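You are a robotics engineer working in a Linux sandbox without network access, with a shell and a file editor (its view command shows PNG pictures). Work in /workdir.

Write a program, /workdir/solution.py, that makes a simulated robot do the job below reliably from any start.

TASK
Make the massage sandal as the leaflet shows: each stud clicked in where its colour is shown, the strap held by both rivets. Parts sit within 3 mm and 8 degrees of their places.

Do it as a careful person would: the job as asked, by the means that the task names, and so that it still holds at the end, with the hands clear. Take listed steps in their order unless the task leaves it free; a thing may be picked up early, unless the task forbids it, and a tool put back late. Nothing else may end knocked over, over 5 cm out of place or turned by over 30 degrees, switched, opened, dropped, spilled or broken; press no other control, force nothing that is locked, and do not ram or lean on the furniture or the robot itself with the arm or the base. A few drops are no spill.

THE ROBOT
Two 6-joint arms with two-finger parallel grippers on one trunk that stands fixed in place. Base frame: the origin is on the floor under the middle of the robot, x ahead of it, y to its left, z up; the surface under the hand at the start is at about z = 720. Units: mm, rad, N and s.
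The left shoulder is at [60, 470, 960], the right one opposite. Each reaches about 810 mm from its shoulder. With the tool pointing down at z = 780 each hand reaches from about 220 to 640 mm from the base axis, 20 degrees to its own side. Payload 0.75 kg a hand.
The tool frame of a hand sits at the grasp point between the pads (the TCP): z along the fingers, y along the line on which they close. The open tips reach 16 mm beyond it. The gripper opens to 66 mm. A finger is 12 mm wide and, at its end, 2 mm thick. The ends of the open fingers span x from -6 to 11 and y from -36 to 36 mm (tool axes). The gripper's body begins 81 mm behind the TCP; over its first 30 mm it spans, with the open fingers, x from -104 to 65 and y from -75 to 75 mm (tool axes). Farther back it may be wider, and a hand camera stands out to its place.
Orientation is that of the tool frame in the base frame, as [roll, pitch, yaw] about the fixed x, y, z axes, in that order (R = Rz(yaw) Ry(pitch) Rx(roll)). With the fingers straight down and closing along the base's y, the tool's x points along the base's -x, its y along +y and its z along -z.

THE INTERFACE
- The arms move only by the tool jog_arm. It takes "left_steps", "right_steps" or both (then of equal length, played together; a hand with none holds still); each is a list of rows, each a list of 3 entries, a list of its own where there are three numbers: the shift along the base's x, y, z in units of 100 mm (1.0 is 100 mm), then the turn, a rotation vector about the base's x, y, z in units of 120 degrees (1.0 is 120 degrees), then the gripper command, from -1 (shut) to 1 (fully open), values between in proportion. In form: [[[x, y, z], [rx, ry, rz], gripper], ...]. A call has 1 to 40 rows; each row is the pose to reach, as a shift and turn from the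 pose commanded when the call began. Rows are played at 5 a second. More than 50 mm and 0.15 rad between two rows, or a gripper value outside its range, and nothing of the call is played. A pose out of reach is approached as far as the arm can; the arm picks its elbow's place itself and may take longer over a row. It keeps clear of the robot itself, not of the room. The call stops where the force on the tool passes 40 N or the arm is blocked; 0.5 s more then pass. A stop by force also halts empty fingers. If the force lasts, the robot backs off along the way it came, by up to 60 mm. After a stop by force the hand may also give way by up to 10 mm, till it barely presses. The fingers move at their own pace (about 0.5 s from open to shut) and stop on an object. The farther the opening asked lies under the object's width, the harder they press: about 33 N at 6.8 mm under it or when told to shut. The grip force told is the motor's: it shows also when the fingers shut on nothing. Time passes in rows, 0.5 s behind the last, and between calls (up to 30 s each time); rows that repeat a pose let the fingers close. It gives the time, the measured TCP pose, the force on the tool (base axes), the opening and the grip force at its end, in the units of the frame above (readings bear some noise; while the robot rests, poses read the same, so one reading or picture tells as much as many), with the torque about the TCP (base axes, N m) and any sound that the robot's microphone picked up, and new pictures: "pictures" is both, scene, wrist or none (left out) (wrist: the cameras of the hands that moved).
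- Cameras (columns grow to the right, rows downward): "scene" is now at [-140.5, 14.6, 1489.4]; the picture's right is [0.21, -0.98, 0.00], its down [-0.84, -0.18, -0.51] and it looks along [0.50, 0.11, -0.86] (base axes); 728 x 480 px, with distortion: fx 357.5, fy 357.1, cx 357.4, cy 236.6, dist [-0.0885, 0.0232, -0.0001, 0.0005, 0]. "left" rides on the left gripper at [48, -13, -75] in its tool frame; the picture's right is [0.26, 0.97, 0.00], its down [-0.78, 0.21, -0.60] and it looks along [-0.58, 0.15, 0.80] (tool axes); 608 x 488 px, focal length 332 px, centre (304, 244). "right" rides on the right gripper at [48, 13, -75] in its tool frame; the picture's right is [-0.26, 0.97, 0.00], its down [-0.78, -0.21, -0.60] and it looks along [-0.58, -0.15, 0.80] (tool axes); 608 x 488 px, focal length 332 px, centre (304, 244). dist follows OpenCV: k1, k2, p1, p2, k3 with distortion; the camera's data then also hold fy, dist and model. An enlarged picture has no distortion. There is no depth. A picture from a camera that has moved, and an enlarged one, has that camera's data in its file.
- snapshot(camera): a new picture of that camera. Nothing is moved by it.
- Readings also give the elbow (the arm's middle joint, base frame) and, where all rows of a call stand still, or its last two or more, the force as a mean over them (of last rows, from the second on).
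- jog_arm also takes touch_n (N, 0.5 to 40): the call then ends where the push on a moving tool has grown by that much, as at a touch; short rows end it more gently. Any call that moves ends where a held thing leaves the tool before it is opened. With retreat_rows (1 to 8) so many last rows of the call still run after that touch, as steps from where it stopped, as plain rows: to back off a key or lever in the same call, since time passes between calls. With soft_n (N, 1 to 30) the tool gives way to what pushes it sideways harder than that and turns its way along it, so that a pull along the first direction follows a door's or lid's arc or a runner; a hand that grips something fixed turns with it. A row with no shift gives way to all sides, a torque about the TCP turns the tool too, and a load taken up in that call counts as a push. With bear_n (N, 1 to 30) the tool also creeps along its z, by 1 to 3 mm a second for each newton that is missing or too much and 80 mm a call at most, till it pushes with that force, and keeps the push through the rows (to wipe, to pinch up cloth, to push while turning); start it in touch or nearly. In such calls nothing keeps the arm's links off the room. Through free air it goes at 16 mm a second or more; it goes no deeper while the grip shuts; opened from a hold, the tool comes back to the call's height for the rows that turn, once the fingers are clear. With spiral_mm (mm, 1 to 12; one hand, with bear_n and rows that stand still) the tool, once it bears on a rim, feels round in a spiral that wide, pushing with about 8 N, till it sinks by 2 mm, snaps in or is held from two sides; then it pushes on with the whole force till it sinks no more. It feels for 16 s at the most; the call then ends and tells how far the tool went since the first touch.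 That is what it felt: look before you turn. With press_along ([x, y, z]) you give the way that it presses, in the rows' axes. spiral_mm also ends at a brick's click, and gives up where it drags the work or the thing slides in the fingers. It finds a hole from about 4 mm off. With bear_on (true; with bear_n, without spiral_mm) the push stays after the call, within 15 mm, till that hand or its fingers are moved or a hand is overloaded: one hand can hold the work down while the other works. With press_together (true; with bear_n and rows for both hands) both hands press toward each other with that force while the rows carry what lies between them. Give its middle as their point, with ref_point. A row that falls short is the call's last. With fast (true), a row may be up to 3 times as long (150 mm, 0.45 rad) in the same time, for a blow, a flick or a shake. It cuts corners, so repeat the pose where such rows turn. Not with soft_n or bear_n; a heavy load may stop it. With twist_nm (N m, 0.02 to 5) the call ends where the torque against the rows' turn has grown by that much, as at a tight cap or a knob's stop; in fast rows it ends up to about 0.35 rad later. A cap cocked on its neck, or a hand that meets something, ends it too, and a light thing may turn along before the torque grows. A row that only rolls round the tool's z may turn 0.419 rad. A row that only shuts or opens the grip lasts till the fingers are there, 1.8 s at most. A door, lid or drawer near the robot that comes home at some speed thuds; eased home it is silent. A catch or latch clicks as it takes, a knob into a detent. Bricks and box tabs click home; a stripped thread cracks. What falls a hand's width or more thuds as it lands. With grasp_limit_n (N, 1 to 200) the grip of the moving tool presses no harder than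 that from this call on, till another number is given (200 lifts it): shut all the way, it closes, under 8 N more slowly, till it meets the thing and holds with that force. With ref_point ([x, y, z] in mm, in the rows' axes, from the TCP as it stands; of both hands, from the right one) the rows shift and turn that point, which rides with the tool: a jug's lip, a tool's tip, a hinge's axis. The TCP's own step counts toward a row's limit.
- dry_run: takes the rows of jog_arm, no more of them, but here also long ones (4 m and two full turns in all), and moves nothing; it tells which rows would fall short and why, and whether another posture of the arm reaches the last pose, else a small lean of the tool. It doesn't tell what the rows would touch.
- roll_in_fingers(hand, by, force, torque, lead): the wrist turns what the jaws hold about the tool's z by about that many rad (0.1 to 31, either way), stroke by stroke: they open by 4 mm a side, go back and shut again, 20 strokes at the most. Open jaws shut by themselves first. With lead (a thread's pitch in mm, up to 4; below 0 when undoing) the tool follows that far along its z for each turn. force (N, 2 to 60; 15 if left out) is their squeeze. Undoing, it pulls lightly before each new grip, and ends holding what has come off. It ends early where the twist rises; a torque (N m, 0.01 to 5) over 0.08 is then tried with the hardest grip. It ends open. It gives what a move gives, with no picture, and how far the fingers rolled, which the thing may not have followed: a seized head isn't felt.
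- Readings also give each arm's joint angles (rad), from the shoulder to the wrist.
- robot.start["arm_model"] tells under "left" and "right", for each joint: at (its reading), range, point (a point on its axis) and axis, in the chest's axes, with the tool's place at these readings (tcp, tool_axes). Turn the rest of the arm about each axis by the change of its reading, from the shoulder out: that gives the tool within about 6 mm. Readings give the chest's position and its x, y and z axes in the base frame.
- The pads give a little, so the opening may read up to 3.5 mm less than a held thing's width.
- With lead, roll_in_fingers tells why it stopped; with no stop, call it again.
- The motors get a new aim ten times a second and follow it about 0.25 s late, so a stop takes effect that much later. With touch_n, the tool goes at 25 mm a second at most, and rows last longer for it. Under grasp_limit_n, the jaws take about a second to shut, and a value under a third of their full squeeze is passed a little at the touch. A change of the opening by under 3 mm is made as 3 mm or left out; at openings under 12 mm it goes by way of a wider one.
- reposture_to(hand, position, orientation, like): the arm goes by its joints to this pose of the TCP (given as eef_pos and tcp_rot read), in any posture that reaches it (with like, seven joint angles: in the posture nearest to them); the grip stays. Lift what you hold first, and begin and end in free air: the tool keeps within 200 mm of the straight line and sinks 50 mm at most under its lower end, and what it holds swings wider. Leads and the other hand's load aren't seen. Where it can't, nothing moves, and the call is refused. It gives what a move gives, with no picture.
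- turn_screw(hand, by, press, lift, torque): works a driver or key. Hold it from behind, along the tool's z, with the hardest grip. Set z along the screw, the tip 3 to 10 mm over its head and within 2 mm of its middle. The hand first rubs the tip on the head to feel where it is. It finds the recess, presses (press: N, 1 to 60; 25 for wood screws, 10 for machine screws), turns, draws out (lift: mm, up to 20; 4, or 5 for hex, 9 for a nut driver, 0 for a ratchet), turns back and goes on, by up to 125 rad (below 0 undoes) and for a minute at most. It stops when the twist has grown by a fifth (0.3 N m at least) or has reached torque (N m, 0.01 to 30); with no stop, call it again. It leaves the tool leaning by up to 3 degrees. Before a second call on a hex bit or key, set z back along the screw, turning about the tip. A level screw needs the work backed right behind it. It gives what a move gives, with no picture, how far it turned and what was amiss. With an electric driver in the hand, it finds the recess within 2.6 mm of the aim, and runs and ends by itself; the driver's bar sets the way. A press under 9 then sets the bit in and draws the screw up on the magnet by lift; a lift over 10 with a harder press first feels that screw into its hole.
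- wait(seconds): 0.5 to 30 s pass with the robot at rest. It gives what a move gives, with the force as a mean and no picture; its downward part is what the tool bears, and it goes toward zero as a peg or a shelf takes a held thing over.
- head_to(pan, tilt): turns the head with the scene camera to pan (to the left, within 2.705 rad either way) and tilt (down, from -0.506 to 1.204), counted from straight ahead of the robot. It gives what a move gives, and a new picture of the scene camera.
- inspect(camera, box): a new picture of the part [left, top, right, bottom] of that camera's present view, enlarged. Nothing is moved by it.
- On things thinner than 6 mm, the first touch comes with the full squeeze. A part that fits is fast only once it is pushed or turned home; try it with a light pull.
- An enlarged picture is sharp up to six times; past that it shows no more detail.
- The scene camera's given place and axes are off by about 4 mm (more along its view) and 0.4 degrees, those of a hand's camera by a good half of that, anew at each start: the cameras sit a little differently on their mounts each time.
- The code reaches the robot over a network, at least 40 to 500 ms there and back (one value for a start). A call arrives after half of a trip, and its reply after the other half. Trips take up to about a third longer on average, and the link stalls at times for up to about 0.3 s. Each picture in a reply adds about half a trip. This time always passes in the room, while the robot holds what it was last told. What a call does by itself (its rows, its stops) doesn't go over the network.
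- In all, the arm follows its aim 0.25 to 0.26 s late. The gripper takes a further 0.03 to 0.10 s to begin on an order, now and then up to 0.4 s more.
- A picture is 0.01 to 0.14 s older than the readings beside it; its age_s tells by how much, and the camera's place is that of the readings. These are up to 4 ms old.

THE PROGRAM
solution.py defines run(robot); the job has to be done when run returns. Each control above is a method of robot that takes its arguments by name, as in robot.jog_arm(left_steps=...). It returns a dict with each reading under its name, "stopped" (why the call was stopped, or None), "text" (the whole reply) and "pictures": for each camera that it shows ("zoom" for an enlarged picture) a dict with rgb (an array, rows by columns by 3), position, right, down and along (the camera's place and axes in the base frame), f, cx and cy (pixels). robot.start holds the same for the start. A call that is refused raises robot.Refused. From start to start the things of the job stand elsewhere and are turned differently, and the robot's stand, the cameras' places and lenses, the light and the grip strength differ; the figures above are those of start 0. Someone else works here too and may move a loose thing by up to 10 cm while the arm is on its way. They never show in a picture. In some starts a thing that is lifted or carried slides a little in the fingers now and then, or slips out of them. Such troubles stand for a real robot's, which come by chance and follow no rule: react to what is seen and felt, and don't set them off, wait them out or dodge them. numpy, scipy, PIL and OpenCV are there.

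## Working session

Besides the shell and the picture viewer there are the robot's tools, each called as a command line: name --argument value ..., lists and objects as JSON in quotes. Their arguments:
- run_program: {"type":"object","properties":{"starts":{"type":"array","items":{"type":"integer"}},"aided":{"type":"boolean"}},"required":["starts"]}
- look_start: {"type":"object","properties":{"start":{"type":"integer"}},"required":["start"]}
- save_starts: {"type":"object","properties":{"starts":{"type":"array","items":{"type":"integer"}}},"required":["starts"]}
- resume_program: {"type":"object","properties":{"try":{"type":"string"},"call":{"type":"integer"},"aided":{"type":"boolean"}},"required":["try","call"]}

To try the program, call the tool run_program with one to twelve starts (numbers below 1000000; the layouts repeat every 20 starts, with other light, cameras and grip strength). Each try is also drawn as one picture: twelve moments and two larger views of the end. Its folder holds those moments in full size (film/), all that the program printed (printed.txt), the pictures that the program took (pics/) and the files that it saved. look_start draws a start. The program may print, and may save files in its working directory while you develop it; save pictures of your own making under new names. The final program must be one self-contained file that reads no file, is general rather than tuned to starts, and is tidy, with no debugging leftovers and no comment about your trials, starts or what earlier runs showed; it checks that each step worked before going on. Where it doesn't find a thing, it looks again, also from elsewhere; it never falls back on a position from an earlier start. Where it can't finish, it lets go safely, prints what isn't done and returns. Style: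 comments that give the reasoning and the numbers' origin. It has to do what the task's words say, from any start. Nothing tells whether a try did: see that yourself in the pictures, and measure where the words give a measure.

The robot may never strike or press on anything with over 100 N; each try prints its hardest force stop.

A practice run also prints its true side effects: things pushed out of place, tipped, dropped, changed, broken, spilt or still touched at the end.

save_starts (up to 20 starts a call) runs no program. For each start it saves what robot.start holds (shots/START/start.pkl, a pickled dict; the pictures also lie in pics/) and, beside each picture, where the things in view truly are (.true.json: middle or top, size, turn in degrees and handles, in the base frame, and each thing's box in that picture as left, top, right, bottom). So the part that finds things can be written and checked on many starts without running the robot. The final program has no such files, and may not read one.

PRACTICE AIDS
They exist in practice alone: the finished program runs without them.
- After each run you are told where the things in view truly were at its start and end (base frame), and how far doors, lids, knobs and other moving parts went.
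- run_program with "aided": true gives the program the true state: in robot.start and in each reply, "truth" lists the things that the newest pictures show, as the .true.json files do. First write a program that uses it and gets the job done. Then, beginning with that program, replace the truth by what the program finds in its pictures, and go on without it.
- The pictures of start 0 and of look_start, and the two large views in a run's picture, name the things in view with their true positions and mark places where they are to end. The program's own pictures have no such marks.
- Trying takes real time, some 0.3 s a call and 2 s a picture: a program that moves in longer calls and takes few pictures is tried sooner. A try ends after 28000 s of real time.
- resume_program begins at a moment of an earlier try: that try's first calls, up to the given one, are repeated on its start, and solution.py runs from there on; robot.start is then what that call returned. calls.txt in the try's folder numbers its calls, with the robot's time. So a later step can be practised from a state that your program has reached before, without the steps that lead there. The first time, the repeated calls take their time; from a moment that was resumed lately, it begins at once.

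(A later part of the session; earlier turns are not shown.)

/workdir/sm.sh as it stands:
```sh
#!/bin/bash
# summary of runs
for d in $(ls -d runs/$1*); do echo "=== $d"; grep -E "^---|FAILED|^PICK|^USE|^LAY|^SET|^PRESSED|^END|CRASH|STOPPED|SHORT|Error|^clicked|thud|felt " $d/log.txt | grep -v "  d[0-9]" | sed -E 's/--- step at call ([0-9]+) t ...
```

```bash
cd /workdir && cat src/c_arm.py src/g_main.py
```

```text
# ---------------------------------------------------------------- the arm
# Link lengths and joint ranges are those of robot.start['arm_model']. The left arm
# mirrors the right one. Joints: waist, shoulder, elbow, forearm roll, wrist, hand roll.
UPPER_ARM, FOREARM, HAND, CRANK = 305.9, 300.0, 199.8, 0.1974
# The ranges less a margin for sag. The wrist stays bent one way, because near
# straight the two rolls line up and the arm cannot follow a pose.
LOWEST = np.array([-2.9, -1.7, 0.55, -2.85, 0.38, -2.9])
HIGHEST = np.array([2.9, 1.17, 3.0, 2.85, 2.1, 2.9])
# A joint follows only once its aim leads it by about this much (rad), and it yields
# to a load with this stiffness (N m per rad). Both show in the arm's readings.
FRICTION_BAND = np.array([0.0023, 0.020, 0.0068, 0.0018, 0.0022, 0.0028])
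STIFFNESS = np.array([500.0, 130.0, 1600.0, 55.0, 100.0, 20.0])
TIP = np.array([2.8, 0.0, 16.0])        # middle of the fingers' ends in the tool frame
TIP_HALF = 4.6                          # half of their width there
FULL_OPENING = 66.0
STILL = (np.zeros(3), np.zeros(3))      # a row that holds the pose


def sag(q):
    """How far the arm's own weight turns each joint off its aim (rad): lever over stiffness."""
    s, c = np.sin(q[1] + q[2]), np.cos(q[1] + q[2])
    return np.array([0, 0.025 * np.sin(q[1] + CRANK) + 0.008 * s, 0.007 * s, -0.008 * s * np.sin(q[3]) * np.sin(q[4]),
                     0.008 * (c * np.sin(q[4]) + s * np.cos(q[3]) * np.cos(q[4])), 0])


def finger_section(z):
    """A finger is a wedge: its least x, greatest x and thickness at this z of the tool frame."""
    share = min((16 - z) / 61, 1.15)
    return -1.8 - 22.2 * share, 7.4 + 19.6 * share, 2 + 26 * share


def finger_hull(side, opening):
    return np.concatenate([box((low, high), side * (opening / 2 + np.array([0, thick])), (z,))
                           for z in (16, -45) for low, high, thick in [finger_section(z)]])


@functools.lru_cache(None)
def hand_points(side, opening):
    """Points on the hand's lower surface in the tool frame, and their distance from the tips."""
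    points = []
    for z in (16.5, 13, 9, 5, 0, -5, -11, -17, -25, -35, -45, -58, -70):
        low, high, thick = finger_section(z)
        ys = opening / 2 + np.linspace(0, thick, int(thick / 10) + 2)
        points.append(box(np.linspace(low, high, int((high - low) / 12) + 2), np.r_[ys, -ys], (z,)))
    points += [box(np.linspace(-20, 27, 4), np.linspace(-75, 75, 11), (-81,)),              # the rail
               box((35, 50, 65), np.linspace(-18, 18, 4) - 13 * side, (-81, -95, -110)),    # the camera
               box((-104, -85, -65, -45), (-21, -7, 7, 21), (-94,)),                        # its counterpart
               box((-113,), (-21, -7, 7, 21), (-120,))]
    points = np.concatenate(points)
    return points, norm((points - TIP)[:, ::2])


# The robot keeps this clear of itself: the hand with open fingers, and the wrist.
HAND_HULL = np.r_[hand_points(0, FULL_OPENING)[0], box((-38, 38), (-28, 28), range(-205, -120, 20))]


class Link:
    """The robot and its newest reply."""

    def __init__(self, robot):
        self.robot, self.last, self.clicks = robot, dict(robot.start), 0

    def call(self, control, **arguments):
        CALLS[0] += 1  #DEV
        try:
            reply = getattr(self.robot, control)(**arguments)
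        except self.robot.Refused as refusal:
            raise Failed('%s was refused: %s' % (control, refusal)) from None
        # A picture of an earlier moment must not pass for a new one.
        self.last = {**self.last, 'pictures': {}, 'stopped': None, **reply}
        # A part snaps as it clicks in, and pops if it comes out again.
        self.clicks += sum(line.count('snap') - line.count('pop') for line in reply['text'].splitlines() if 'heard' in line)
        if 'heard' in reply['text']: log('    HEARD', [l for l in reply['text'].splitlines() if 'heard' in l])  #DEV
        return reply


class Arm:
    """One arm: its kinematics, its camera, and moves that allow for joint friction.

    The readings are off by millimetres and degrees. Whenever the hand camera sees a
    thing of known pose, offset and twist are set so that poses agree with that thing."""

    def __init__(self, link, name):
        self.link, self.name = link, name
        self.side = 1 if name == 'left' else -1
        self.shoulder = np.array(link.last['arm_model'][name]['point'][1]) + link.last['chest position']
        self.opening = FULL_OPENING
        self.lead = np.zeros(6)         # where in its friction band each joint is
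        self.mount = np.zeros(3)        # how far the camera sits off its given place
        self.offset, self.twist, self.offsets = np.zeros(3), np.eye(3), [np.zeros(3)]
        self.lens = None                # a view in the tool frame, to aim enlarged pictures by
        self.kind = self.load = None    # what it holds, and that thing's pose in the tool frame
        self.width = 0.0                # the opening that the grip settled at
        self.parked = self.calibrated = False

    # -------------------------------------------------------- kinematics
    def read(self, what):
        return self.link.last[self.name + '_' + what]

    def reading(self):
        return np.array(self.read('eef_pos')), Rotation.from_euler('xyz', self.read('tcp_rot')).as_matrix()

    def pose(self):
        position, axes = self.reading()
        return position - self.offset, self.twist @ axes

    def forward(self, q):
        waist = rz(-self.side * q[0])
        forearm = waist @ ry(q[1] + q[2])
        axes = forearm @ rz(-self.side * q[3]) @ ry(q[4]) @ rz(-self.side * q[5])
        return (self.shoulder + UPPER_ARM * (waist @ ry(q[1] + CRANK))[:, 2]
                + FOREARM * forearm[:, 2] + HAND * axes[:, 2]), axes

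    def inverse(self, position, axes):
        wrist = position - HAND * axes[:, 2] - self.shoulder
        cosine = (wrist @ wrist - UPPER_ARM ** 2 - FOREARM ** 2) / (2 * UPPER_ARM * FOREARM)
        bend, azimuth = np.arccos(min(max(cosine, -1), 1)), azimuth_of(wrist)
        upper = (np.arctan2(np.hypot(*wrist[:2]), wrist[2])
                 - np.arctan2(FOREARM * np.sin(bend), UPPER_ARM + FOREARM * np.cos(bend)))
        m = (rz(azimuth) @ ry(upper + bend)).T @ axes
        return np.array([-self.side * azimuth, upper - CRANK, bend + CRANK,
                         -self.side * np.arctan2(m[1, 2], m[0, 2]), np.arctan2(np.hypot(*m[:2, 2]), m[2, 2]),
                         -self.side * np.arctan2(m[2, 1], -m[2, 0])])

    def joints(self):
        return self.inverse(*self.reading())

    def joints_for(self, position, axes):
        return self.inverse(position + self.offset, self.twist.T @ axes)

    def slack(self, position, axes):
        """How far (rad) the joints stay inside their ranges at this pose."""
        q = self.joints_for(position, axes)
        return min((q - LOWEST).min(), (HIGHEST - q).min())

    def bulk(self, opening):
        """Points of the hand and of what it holds, in the tool frame."""
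        return np.concatenate([hand_points(self.side, round(opening))[0]]
                              + [piece.at(*self.load)[::3] for piece in pieces_of(self.kind)])

    def meets_plinth(self, q, margin):
        """Whether the hand is within margin (mm) of the plinth at these joint angles."""
        position, axes = self.forward(q)
        points = position + HAND_HULL @ axes.T
        return np.any((points[:, 0] < PLINTH_FRONT + margin) & (points[:, 2] < PLINTH_TOP + margin))

    def correct(self, seen, true, rotation=np.eye(3)):
        """Makes a point that was seen at one place be at the other, and turns the tool's pose."""
        position = self.pose()[0]
        offset = self.offset + position + rotation @ (seen - position) - true
        if norm(offset - np.median(self.offsets, 0)) > 32:
            raise Failed('it is not where it was')
        self.offset, self.twist = offset, rotation @ self.twist

    def forget_correction(self):
        """A correction holds for one posture. Its usual part, the scene camera's error, stays."""
        if norm(self.offset - np.median(self.offsets, 0)) > 0:
            self.offsets.append(self.offset)
        self.offset, self.twist = np.median(self.offsets, 0), np.eye(3)

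    # -------------------------------------------------------- moves
    def jog(self, rows, pictures='none', **options):
        """Plays rows of (shift, turn) from the pose commanded so far. Returns why it stopped, if so."""
        grip = float(np.clip(2 * self.opening / FULL_OPENING - 1, -1, 1))
        steps = [[(shift / 100).tolist(), (rotation / (2 * np.pi / 3)).tolist(), grip] for shift, rotation in rows]
        self.parked = False
        stopped = self.link.call('jog_arm', pictures=pictures, **{self.name + '_steps': steps}, **options)['stopped']
        if stopped or 'spiral_mm' in options:       # these leave the aim at the pose reached
            self.lead = np.clip(sag(self.joints()), -FRICTION_BAND, FRICTION_BAND)
        if stopped: log('    STOPPED', stopped[:200])  #DEV
        if 'short' in self.link.last['text']: log('    SHORT', [l for l in self.link.last['text'].splitlines() if 'short' in l])  #DEV
        if self.kind and self.read('grip_width') < self.width * 0.6:
            self.kind = None
            raise Failed('it slipped out of the %s hand' % self.name)
        return stopped

    def play(self, aims, pace=35.0, hold=1, **options):
        """Moves the command along these joint angles, at most pace mm and 0.13 rad a row."""
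        poses = [self.forward(aims[0])]
        for a, b in zip(aims, aims[1:]):
            count = 1
            while True:
                part = [self.forward(a + (b - a) * k / count) for k in range(count + 1)]
                longest = max(max(norm(p[0] - n[0]) / pace, norm(turn_vector(n[1] @ p[1].T)) / 0.13)
                              for p, n in zip(part, part[1:]))
                if longest <= 1:
                    break
                count = max(count + 1, int(count * longest))
            poses += part[1:]
        poses += poses[-1:] * hold
        for k in range(0, len(poses) - 1, 40):
            origin, axes = poses[k]
            stopped = self.jog([(p - origin, turn_vector(a @ axes.T)) for p, a in poses[k + 1:k + 41]],
                               **(options if k + 41 >= len(poses) else dict(options, pictures='none')))
            if stopped:
                return stopped

    def aim(self):
        """The joint angles that are commanded now."""
        return self.joints() - sag(self.joints()) + self.lead

    def follow(self, path, **options):
        """Goes through these joint angles; a joint that reverses is given its friction band twice."""
        start = self.joints()
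        aims, lead, last = [self.aim()], self.lead, start
        for q in path:
            moved = np.abs(q - last) > np.minimum(0.2 * FRICTION_BAND, 0.0015)
            lead, last = np.where(moved, np.sign(q - last) * FRICTION_BAND, lead), np.where(moved, q, last)
            if len(aims) == 1:      # the bands come first, so that all joints set out together
                aims.append(start - sag(start) + lead)
            aims.append(q - sag(q) + lead)
        stopped = self.play(aims, **options)
        end = self.joints()
        JLOG.write(json.dumps([self.name, CALLS[0], options.get('pace', 35), len(path)] + [np.round(x, 5).tolist() for x in (start, path[-1] - start, aims[-1] - aims[0], end - start, self.lead, self.read('force'), self.read('torque'), self.read('joint angles'))]) + '\n'); JLOG.flush()  #DEV
        if stopped:
            raise Failed('the %s arm was stopped: %s' % (self.name, stopped[:90]))
        stuck = np.clip(aims[-1] + sag(end) - end, -FRICTION_BAND, FRICTION_BAND)
        self.lead = np.where((np.abs(end - start) > 0.004) | (len(path) > 1), lead, stuck)

    def line(self, position, axes=None, **options):
        """Goes straight to a pose."""
        here, now = self.pose()
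        swing = np.zeros(3) if axes is None else turn_vector(axes @ now.T)
        count = int(max(norm(position - here) / 30, norm(swing) / 0.12)) + 1
        path = np.array([self.joints_for(here + (position - here) * k / count, turn(swing * k / count) @ now)
                         for k in range(count + 1)])
        if (np.any(path[1:] < np.minimum(LOWEST - 0.2, path[0] - 0.01)) or np.any(path[1:] > HIGHEST + 0.2)
                or np.abs(np.diff(path, axis=0)).max() > 1):
            log('    cannot', path[0], path[-1])  #DEV
            raise Failed('the %s arm cannot go that way' % self.name)
        self.follow(path[1:], **options)

    def place_of(self, point):
        """Where a point of the tool frame is."""
        position, axes = self.pose()
        return position + axes @ point

    def bring(self, point, target, axes, tolerance, **options):
        """Brings a point of the tool frame to the target, in as many moves as friction makes needed."""
        self.line(target - axes @ point, axes, **options)
        for _ in range(3):
            miss = target - self.place_of(point)
            log('      miss', miss, self.read('force'))  #DEV
            if norm(miss * (1, 1, 0.6)) < tolerance:
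                break
            # Friction alone reads as up to 15 N. More than that is something in the way.
            if self.read('force')[2] > 15 and miss[2] < 0:
                self.jog([(UP * 3, np.zeros(3))] * 2)
                break
            self.line(self.pose()[0] + miss, **options)

    def ease(self, point, target, axes=None):
        """Takes a point of the tool frame a few mm down or sideways, exactly as seen from above.

        Shoulder and elbow miss by millimetres when they reverse, so they do not. The
        wrist makes up for them, at the cost of a little height and lean."""
        q, now = self.joints(), self.pose()[1]
        (position, read), *nudged = [self.forward(q + d) for d in np.r_[np.zeros((1, 6)), np.eye(6) * 1e-4]]
        jacobian = np.array([np.r_[p - position + (a - read) @ point, turn_vector(a @ read.T)] for p, a in nudged]).T / 1e-4
        wanted = np.r_[target - self.place_of(point), np.zeros(3) if axes is None else turn_vector(axes @ now.T)]
        # How much error is borne in place (mm) and turn (rad), and how readily each joint is moved.
        errors, moves = np.array([0.1, 0.1, 0.4, 0.015, 0.015, 0.005]), np.array([0.003, 0.05, 0.02, 0.02, 0.02, 0.05])
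        least, most = np.full(6, -np.inf), np.full(6, np.inf)
        least[1] = (least if self.lead[2] > 0 else most)[2] = 0
        step = lsq_linear(np.r_[jacobian / errors[:, None], np.diag(1 / moves)], np.r_[wanted / errors, np.zeros(6)],
                          (least, most)).x
        self.follow([q + step], pace=4)
        log('      ease', self.place_of(point) - target, step * 1000, self.read('force'))  #DEV

    def rise(self, height):
        """Goes straight up; where the joints cannot do that, the shoulder alone lifts the arm."""
        position, axes = self.pose()
        if self.slack(position + UP * height, axes) > -0.15:
            self.line(position + UP * height, pace=20)
        else:
            self.follow([self.joints() - np.eye(6)[1] * height / norm((position - self.shoulder)[:2])], pace=20)

    def set_opening(self, opening, **options):
        self.opening = opening
        self.jog([STILL] * 2, **options)

    def let_go(self, gap):
        """Opens by this much on each side."""
        self.kind = None
        self.set_opening(min(self.read('grip_width') + 2 + 2 * gap, FULL_OPENING))

    def bear(self, force, seconds):
        """Creeps down till it bears with this force."""
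        self.jog([STILL] * int(5 * seconds), bear_n=force, press_along=[0, 0, -1])
        self.lead[1] = FRICTION_BAND[1]

    def feel(self):
        """Feels round for a hole with what it holds, and lets that sink in."""
        self.jog([STILL] * 5, bear_n=8, spiral_mm=3, press_along=[0, 0, -1])

    def press(self, force):
        """Pushes down till it hears a click or reads this force, and lets off again.

        A command that just lies lower would also push outward, nearly as hard, because
        the shoulder is soft and the elbow stiff. So each joint's aim is led by just
        the torque that an upright force needs."""
        start, clicks, top = self.aim(), self.link.clicks, self.pose()[0][2]
        levers = np.array([self.forward(start + d)[0][2] - self.forward(start)[0][2] for d in np.eye(6) * 1e-4]) * 10
        asked = 0.0
        while asked < 2 * force and self.link.clicks == clicks and self.pose()[0][2] > top - 25:
            more = min(7.0, force - self.read('force')[2])
            if more < 1.5 or self.meets_plinth(start - levers / STIFFNESS * (asked + more), 3):
                break
            if self.play([start - levers / STIFFNESS * n for n in (asked, asked + more)], pace=3):
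                return      # the robot has let off by itself
            asked += more
            state(self, 'press %.0f' % asked)  #DEV
        self.play([start - levers / STIFFNESS * n for n in (asked, 0)], pace=8)
        state(self, 'let off')  #DEV

    # -------------------------------------------------------- the camera
    def view(self, picture):
        position, axes = self.pose()
        view = View(picture, *self.reading())
        view.origin, view.axes = position + axes @ (view.origin + self.mount), axes @ view.axes
        return view

    def look(self):
        pictures = self.link.last['pictures']
        if self.name not in pictures:
            pictures = self.link.call('snapshot', camera=self.name)['pictures']
        return self.view(pictures[self.name])

    def look_at(self, point, width):
        """An enlarged view that is width mm wide round a point."""
        position, axes = self.pose()
        part = self.lens.zoom_box(axes.T @ (point - position) - self.mount, width)
        return self.view(self.link.call('inspect', camera=self.name, box=part)['pictures']['zoom'])

    def fingers(self, sides=(-1, 1)):
        position, axes = self.pose()
        return [position + finger_hull(side, self.read('grip_width')) @ axes.T for side in sides]

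    def held(self):
        """The pose of what it holds."""
        return self.place_of(self.load[0]), self.pose()[1] @ self.load[1]

    def set_held(self, pose):
        position, axes = self.pose()
        self.load = axes.T @ (pose[0] - position), axes.T @ pose[1]

    def calibrate(self):
        """Finds how the camera sits on its mount from three edges of each open fingertip."""
        view = self.lens = View(self.link.call('snapshot', camera=self.name)['pictures'][self.name], *self.reading())
        y = self.read('grip_width') / 2
        edges = np.array([[(x, s * (y + d), z) for x, d, z in edge] for s in (-1, 1) for edge in (
            ((7.37, 3.76, 15.92), (9.77, 9.16, 3.92)), ((-1.83, 0, 15.92), (7.37, 0, 15.92)),
            ((-1.83, 0, 15.92), (-7.38, 1.65, 0.92)))])
        inside = np.array([(TIP[0], s * (y + 2), 5) for s in (-1, 1) for _ in range(3)])
        light = np.log(cv2.GaussianBlur(view.rgb.mean(2), (0, 0), 0.7) + 25)

        def lines(shift):
            ends = view.project(edges - shift)
            outward = (ends[:, 1] - ends[:, 0])[:, ::-1] * [1, -1]
            outward *= np.sign((outward * (ends.mean(1) - view.project(inside - shift))).sum(1))[:, None]
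            return ends, outward / norm(outward)[:, None]

        shift = np.zeros(3)
        for reach in (22, 12, 6, 3):
            ends, outward = lines(shift)
            along = ends[:, :1] + (ends[:, 1:] - ends[:, :1]) * np.linspace(0.15, 0.9, 10)[:, None]
            steps = np.arange(-reach, reach, 0.25)
            pixels = along[:, :, None] + outward[:, None, None] * steps[:, None]
            rise = np.gradient(view.sample(pixels.reshape(60, -1, 2), light), axis=1)
            rise = cv2.blur(rise, (5, 1)).reshape(6, 10, -1)
            found = along + outward[:, None] * steps[rise.argmax(2)][..., None]
            clear = rise.max(2) > 0.015
            if clear.sum() < 30:
                return False

            def residuals(x):
                ends, outward = lines(x)
                return ((found - ends[:, :1]) * outward[:, None]).sum(2)[clear] / 0.4

            shift, r = solve(residuals, shift, np.full(3, 2.5))
        log('calibrate', self.name, shift, (np.abs(r) < 2).sum())  #DEV
        if (np.abs(r) < 2).sum() < 42:
            return False
        self.mount = shift
        return True


# ---------------------------------------------------------------- the job
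# Thirteen parts, each laid down anew once or twice on the way, take about 40 steps.
MOST_STEPS, MOST_FAILURES = 90, 9
PANS = (0.0, 0.2, -0.2)


class Job(Hands):
    """Does the leaflet's steps in their order, and looks at the kit anew before each move."""

    def __init__(self, robot):
        super().__init__(robot)
        self.tows = 0

    def work(self):
        for _ in range(MOST_STEPS):
            checkpoint(self)  #DEV
            if self.is_done() and self.attempt(self.look) and self.is_done():
                break
            if self.attempt(self.step):
                self.failures = 0
                continue
            self.failures += 1
            for arm in self.arms:
                self.attempt(self.retreat, arm)
            if self.failures > MOST_FAILURES:
                break
        for arm in self.arms:
            if arm.kind and not self.attempt(self.put_down, arm):
                self.attempt(self.set_down_here, arm)
            self.attempt(self.park, arm)
        self.report()

    @staticmethod
    def attempt(action, *arguments):
        """Whether an action worked. A picture that shows nothing can also leave a fit without data."""
        try:
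            action(*arguments)
        except (Failed, ValueError, IndexError, cv2.error) as failure:
            print('Did not work:', failure)
            log('FAILED', failure if isinstance(failure, Failed) else traceback.format_exc())  #DEV
            return False
        return True

    def is_done(self):
        return self.world.clicked == {*STUDS, *RIVETS}

    def report(self):
        world = self.world
        left = ['the %s part at %s of the sole is not %s' % (KINDS[k], HOLES[k, :2], 'in' if k not in world.filled else 'sure to be home')
                for k in (*STUDS, *RIVETS) if k not in world.clicked or k in self.silent]
        left += ['the strap is not on the sole'] * (not world.strap_seated)
        print('Not done: ' + '; '.join(left) if left else 'Done: ten studs and both rivets have clicked in.')
        log('END', left)  #DEV

    def look(self):
        for arm in self.arms:
            self.park(arm)
            for _ in range(3):
                if arm.calibrated or arm.calibrate():
                    break
                # Its fingers may show better against another ground.
                arm.line(arm.pose()[0] + (40, -60 * arm.side, 0))
            arm.calibrated = True
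            self.park(arm)
        # When things keep going wrong, the head looks from another side.
        self.world.aim_head(PANS[self.failures // 2 % 3])
        self.world.survey()

    def step(self):
        """Does the next thing to do."""
        world = self.world
        self.look()
        loaded = [arm for arm in self.arms if arm.kind]
        if loaded:
            self.use(loaded[0])
        elif world.filled - world.clicked:
            self.press_home(min(world.filled - world.clicked))
        elif world.clicked and self.tows < 5 and self.improve_sole():
            return
        elif not world.studs_in():
            self.fetch(('red', 'yellow', 'blue'))
        elif not world.strap_seated:
            self.fetch_strap()
        else:
            self.fetch(('brass',))

    def strap_in_the_way(self):
        world = self.world
        return not world.strap_seated and abs((world.strap[0] - world.board[0]) @ world.board[1][:, 1]) < BOARD_HALF[1]

    def fetch_strap(self):
        """Picks the strap: for the sole once the studs are in, and else to set it aside."""
        planner, strap, cost = self.planner('strap'), self.world.strap, np.inf
        if self.world.studs_in():
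            cost, arm, load = planner.strap_grasp(strap, False)
        if cost == np.inf:
            cost, arm, load = planner.strap_grasp(strap, True)
        if cost == np.inf:
            raise Failed('the strap is out of reach')
        log('PICK STRAP', arm.name, cost, load[1][2])  #DEV
        self.pick_strap(arm, load)
        self.use(arm)

    def best_tow(self, *without):
        """The gain of the best way to tow the sole, and its hole, grasp and pulls."""
        world, plans = self.world, []
        heights = world.heights(('sole', *without))
        for k in world.clicked & set(STUDS):
            grasps = list(self.planner(k, *without).grasps(world.seated_part(k), TILTS[3:8]))
            for arm in self.arms:
                grasp = cheapest(g for g in grasps if g.arm is arm)
                if grasp.cost < np.inf:
                    gain, pulls = plan_tow(world, self.arms, k, grasp, heights)
                    plans.append((gain - 0.3 * grasp.cost, k, grasp, pulls))
        log('tow?', without, [(round(float(p[0]), 1), p[2].arm.name, p[1]) for p in plans])  #DEV
        return max(plans, key=lambda p: p[0], default=(0,))

    def improve_sole(self):
        """Tows the sole to where both arms reach it well, if that gains enough."""
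        world = self.world
        place, yaw = complex(*world.sole[0][:2]), azimuth_of(world.sole[1][:, 0])
        log('sole cost', sole_cost(world, self.arms, np.array([place]), np.array([yaw])))  #DEV
        if world.strap_seated and not self.failures or sole_cost(world, self.arms, np.array([place]), np.array([yaw])) < 2:
            return False
        gain, *plan = self.best_tow()
        if self.strap_in_the_way() and not world.studs_in() and self.best_tow('strap')[0] > gain + 1.5:
            self.fetch_strap()
        elif gain > 1.5:
            self.tows += 1
            self.tow(*plan)
        else:
            return False
        return True

    def fetch(self, kinds):
        """Picks the part that is best taken next, and uses it."""
        world = self.world
        unknown = [part for part in world.parts if part.axis is None and part.failures < 2 + self.failures]
        for part in sorted(unknown, key=lambda part: part.middle[1]):
            try:
                self.examine(part)
            except Failed as failure:
                log('FAILED', failure)  #DEV
                part.failures += 1
        if world.filled - world.clicked:
            return
        options = []
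        for part in world.parts:
            if part.kind in kinds and part.axis is not None and world.open_holes(part.kind):
                planner = self.planner(part)
                grasp = planner.direct(part)
                if grasp.cost > 8 and (world.clicked or self.failures):
                    relay = planner.relay(part)
                    grasp = cheapest([grasp, relay._replace(cost=relay.cost + 3)])
                # A hand that leans far needs room, so such parts go in while the sole is empty.
                options.append((grasp.cost - 5 * (bool(world.clicked) and part.axis[2] > -0.9), part, grasp))
        log('options', [(o[1].kind[:2], round(float(o[0]), 1)) for o in options])  #DEV
        cost, part, grasp = cheapest(options, (np.inf, None, None))
        if cost == np.inf and self.strap_in_the_way():
            return self.fetch_strap()
        if cost == np.inf:
            raise Failed('no part that is still needed can be taken')
        log('PICK', grasp.arm.name, part.kind, part.centre, part.axis, 'tool', grasp.axes[:, 2], 'angle', np.degrees(hold_angle(grasp.axes, part.axis)), 'width', grasp.width, grasp.opening)  #DEV
        self.pick(part, grasp)
        self.use(grasp.arm)

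    def use(self, arm):
        """Sets what the hand holds in its place, or else puts it down so that it can be taken better."""
        world = self.world
        if arm.kind == 'strap':
            if world.studs_in() and self.failures < 3 and self.planner('strap').strap_cost(arm, world.sole, arm.load) < np.inf:
                return self.seat_strap(arm)
        elif held_to_set_in(arm) and self.failures < 3 and (arm.kind != 'brass' or world.strap_seated):
            cost, k, azimuth = self.planner().setting(arm, arm.kind, hold_angle(np.eye(3), arm.load[1][:, 2]))
            log('USE', arm.kind, np.degrees(hold_angle(np.eye(3), arm.load[1][:, 2])), cost, k, azimuth)  #DEV
            if cost < np.inf:
                return self.set_in(arm, k, azimuth)
        self.put_down(arm)

    def put_down(self, arm):
        if arm.kind == 'strap':
            cost, pose = self.planner('strap').strap_aside(arm, arm.load)
        else:
            cost, *pose = self.planner().laying(arm, arm.kind, arm.load[0], arm.load[1][:, 2], arm.width + 10, arm.pose()[0])
        if cost == np.inf:
            raise Failed('there is no place for the %s' % arm.kind)
        log('LAY', arm.kind, cost, pose[0], pose[1] @ arm.load[1][:, 2], pose[1][:, 2])  #DEV
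        self.put_strap(arm, pose) if arm.kind == 'strap' else self.lay(arm, *pose)


def run(robot):
    Job(robot).work()
```

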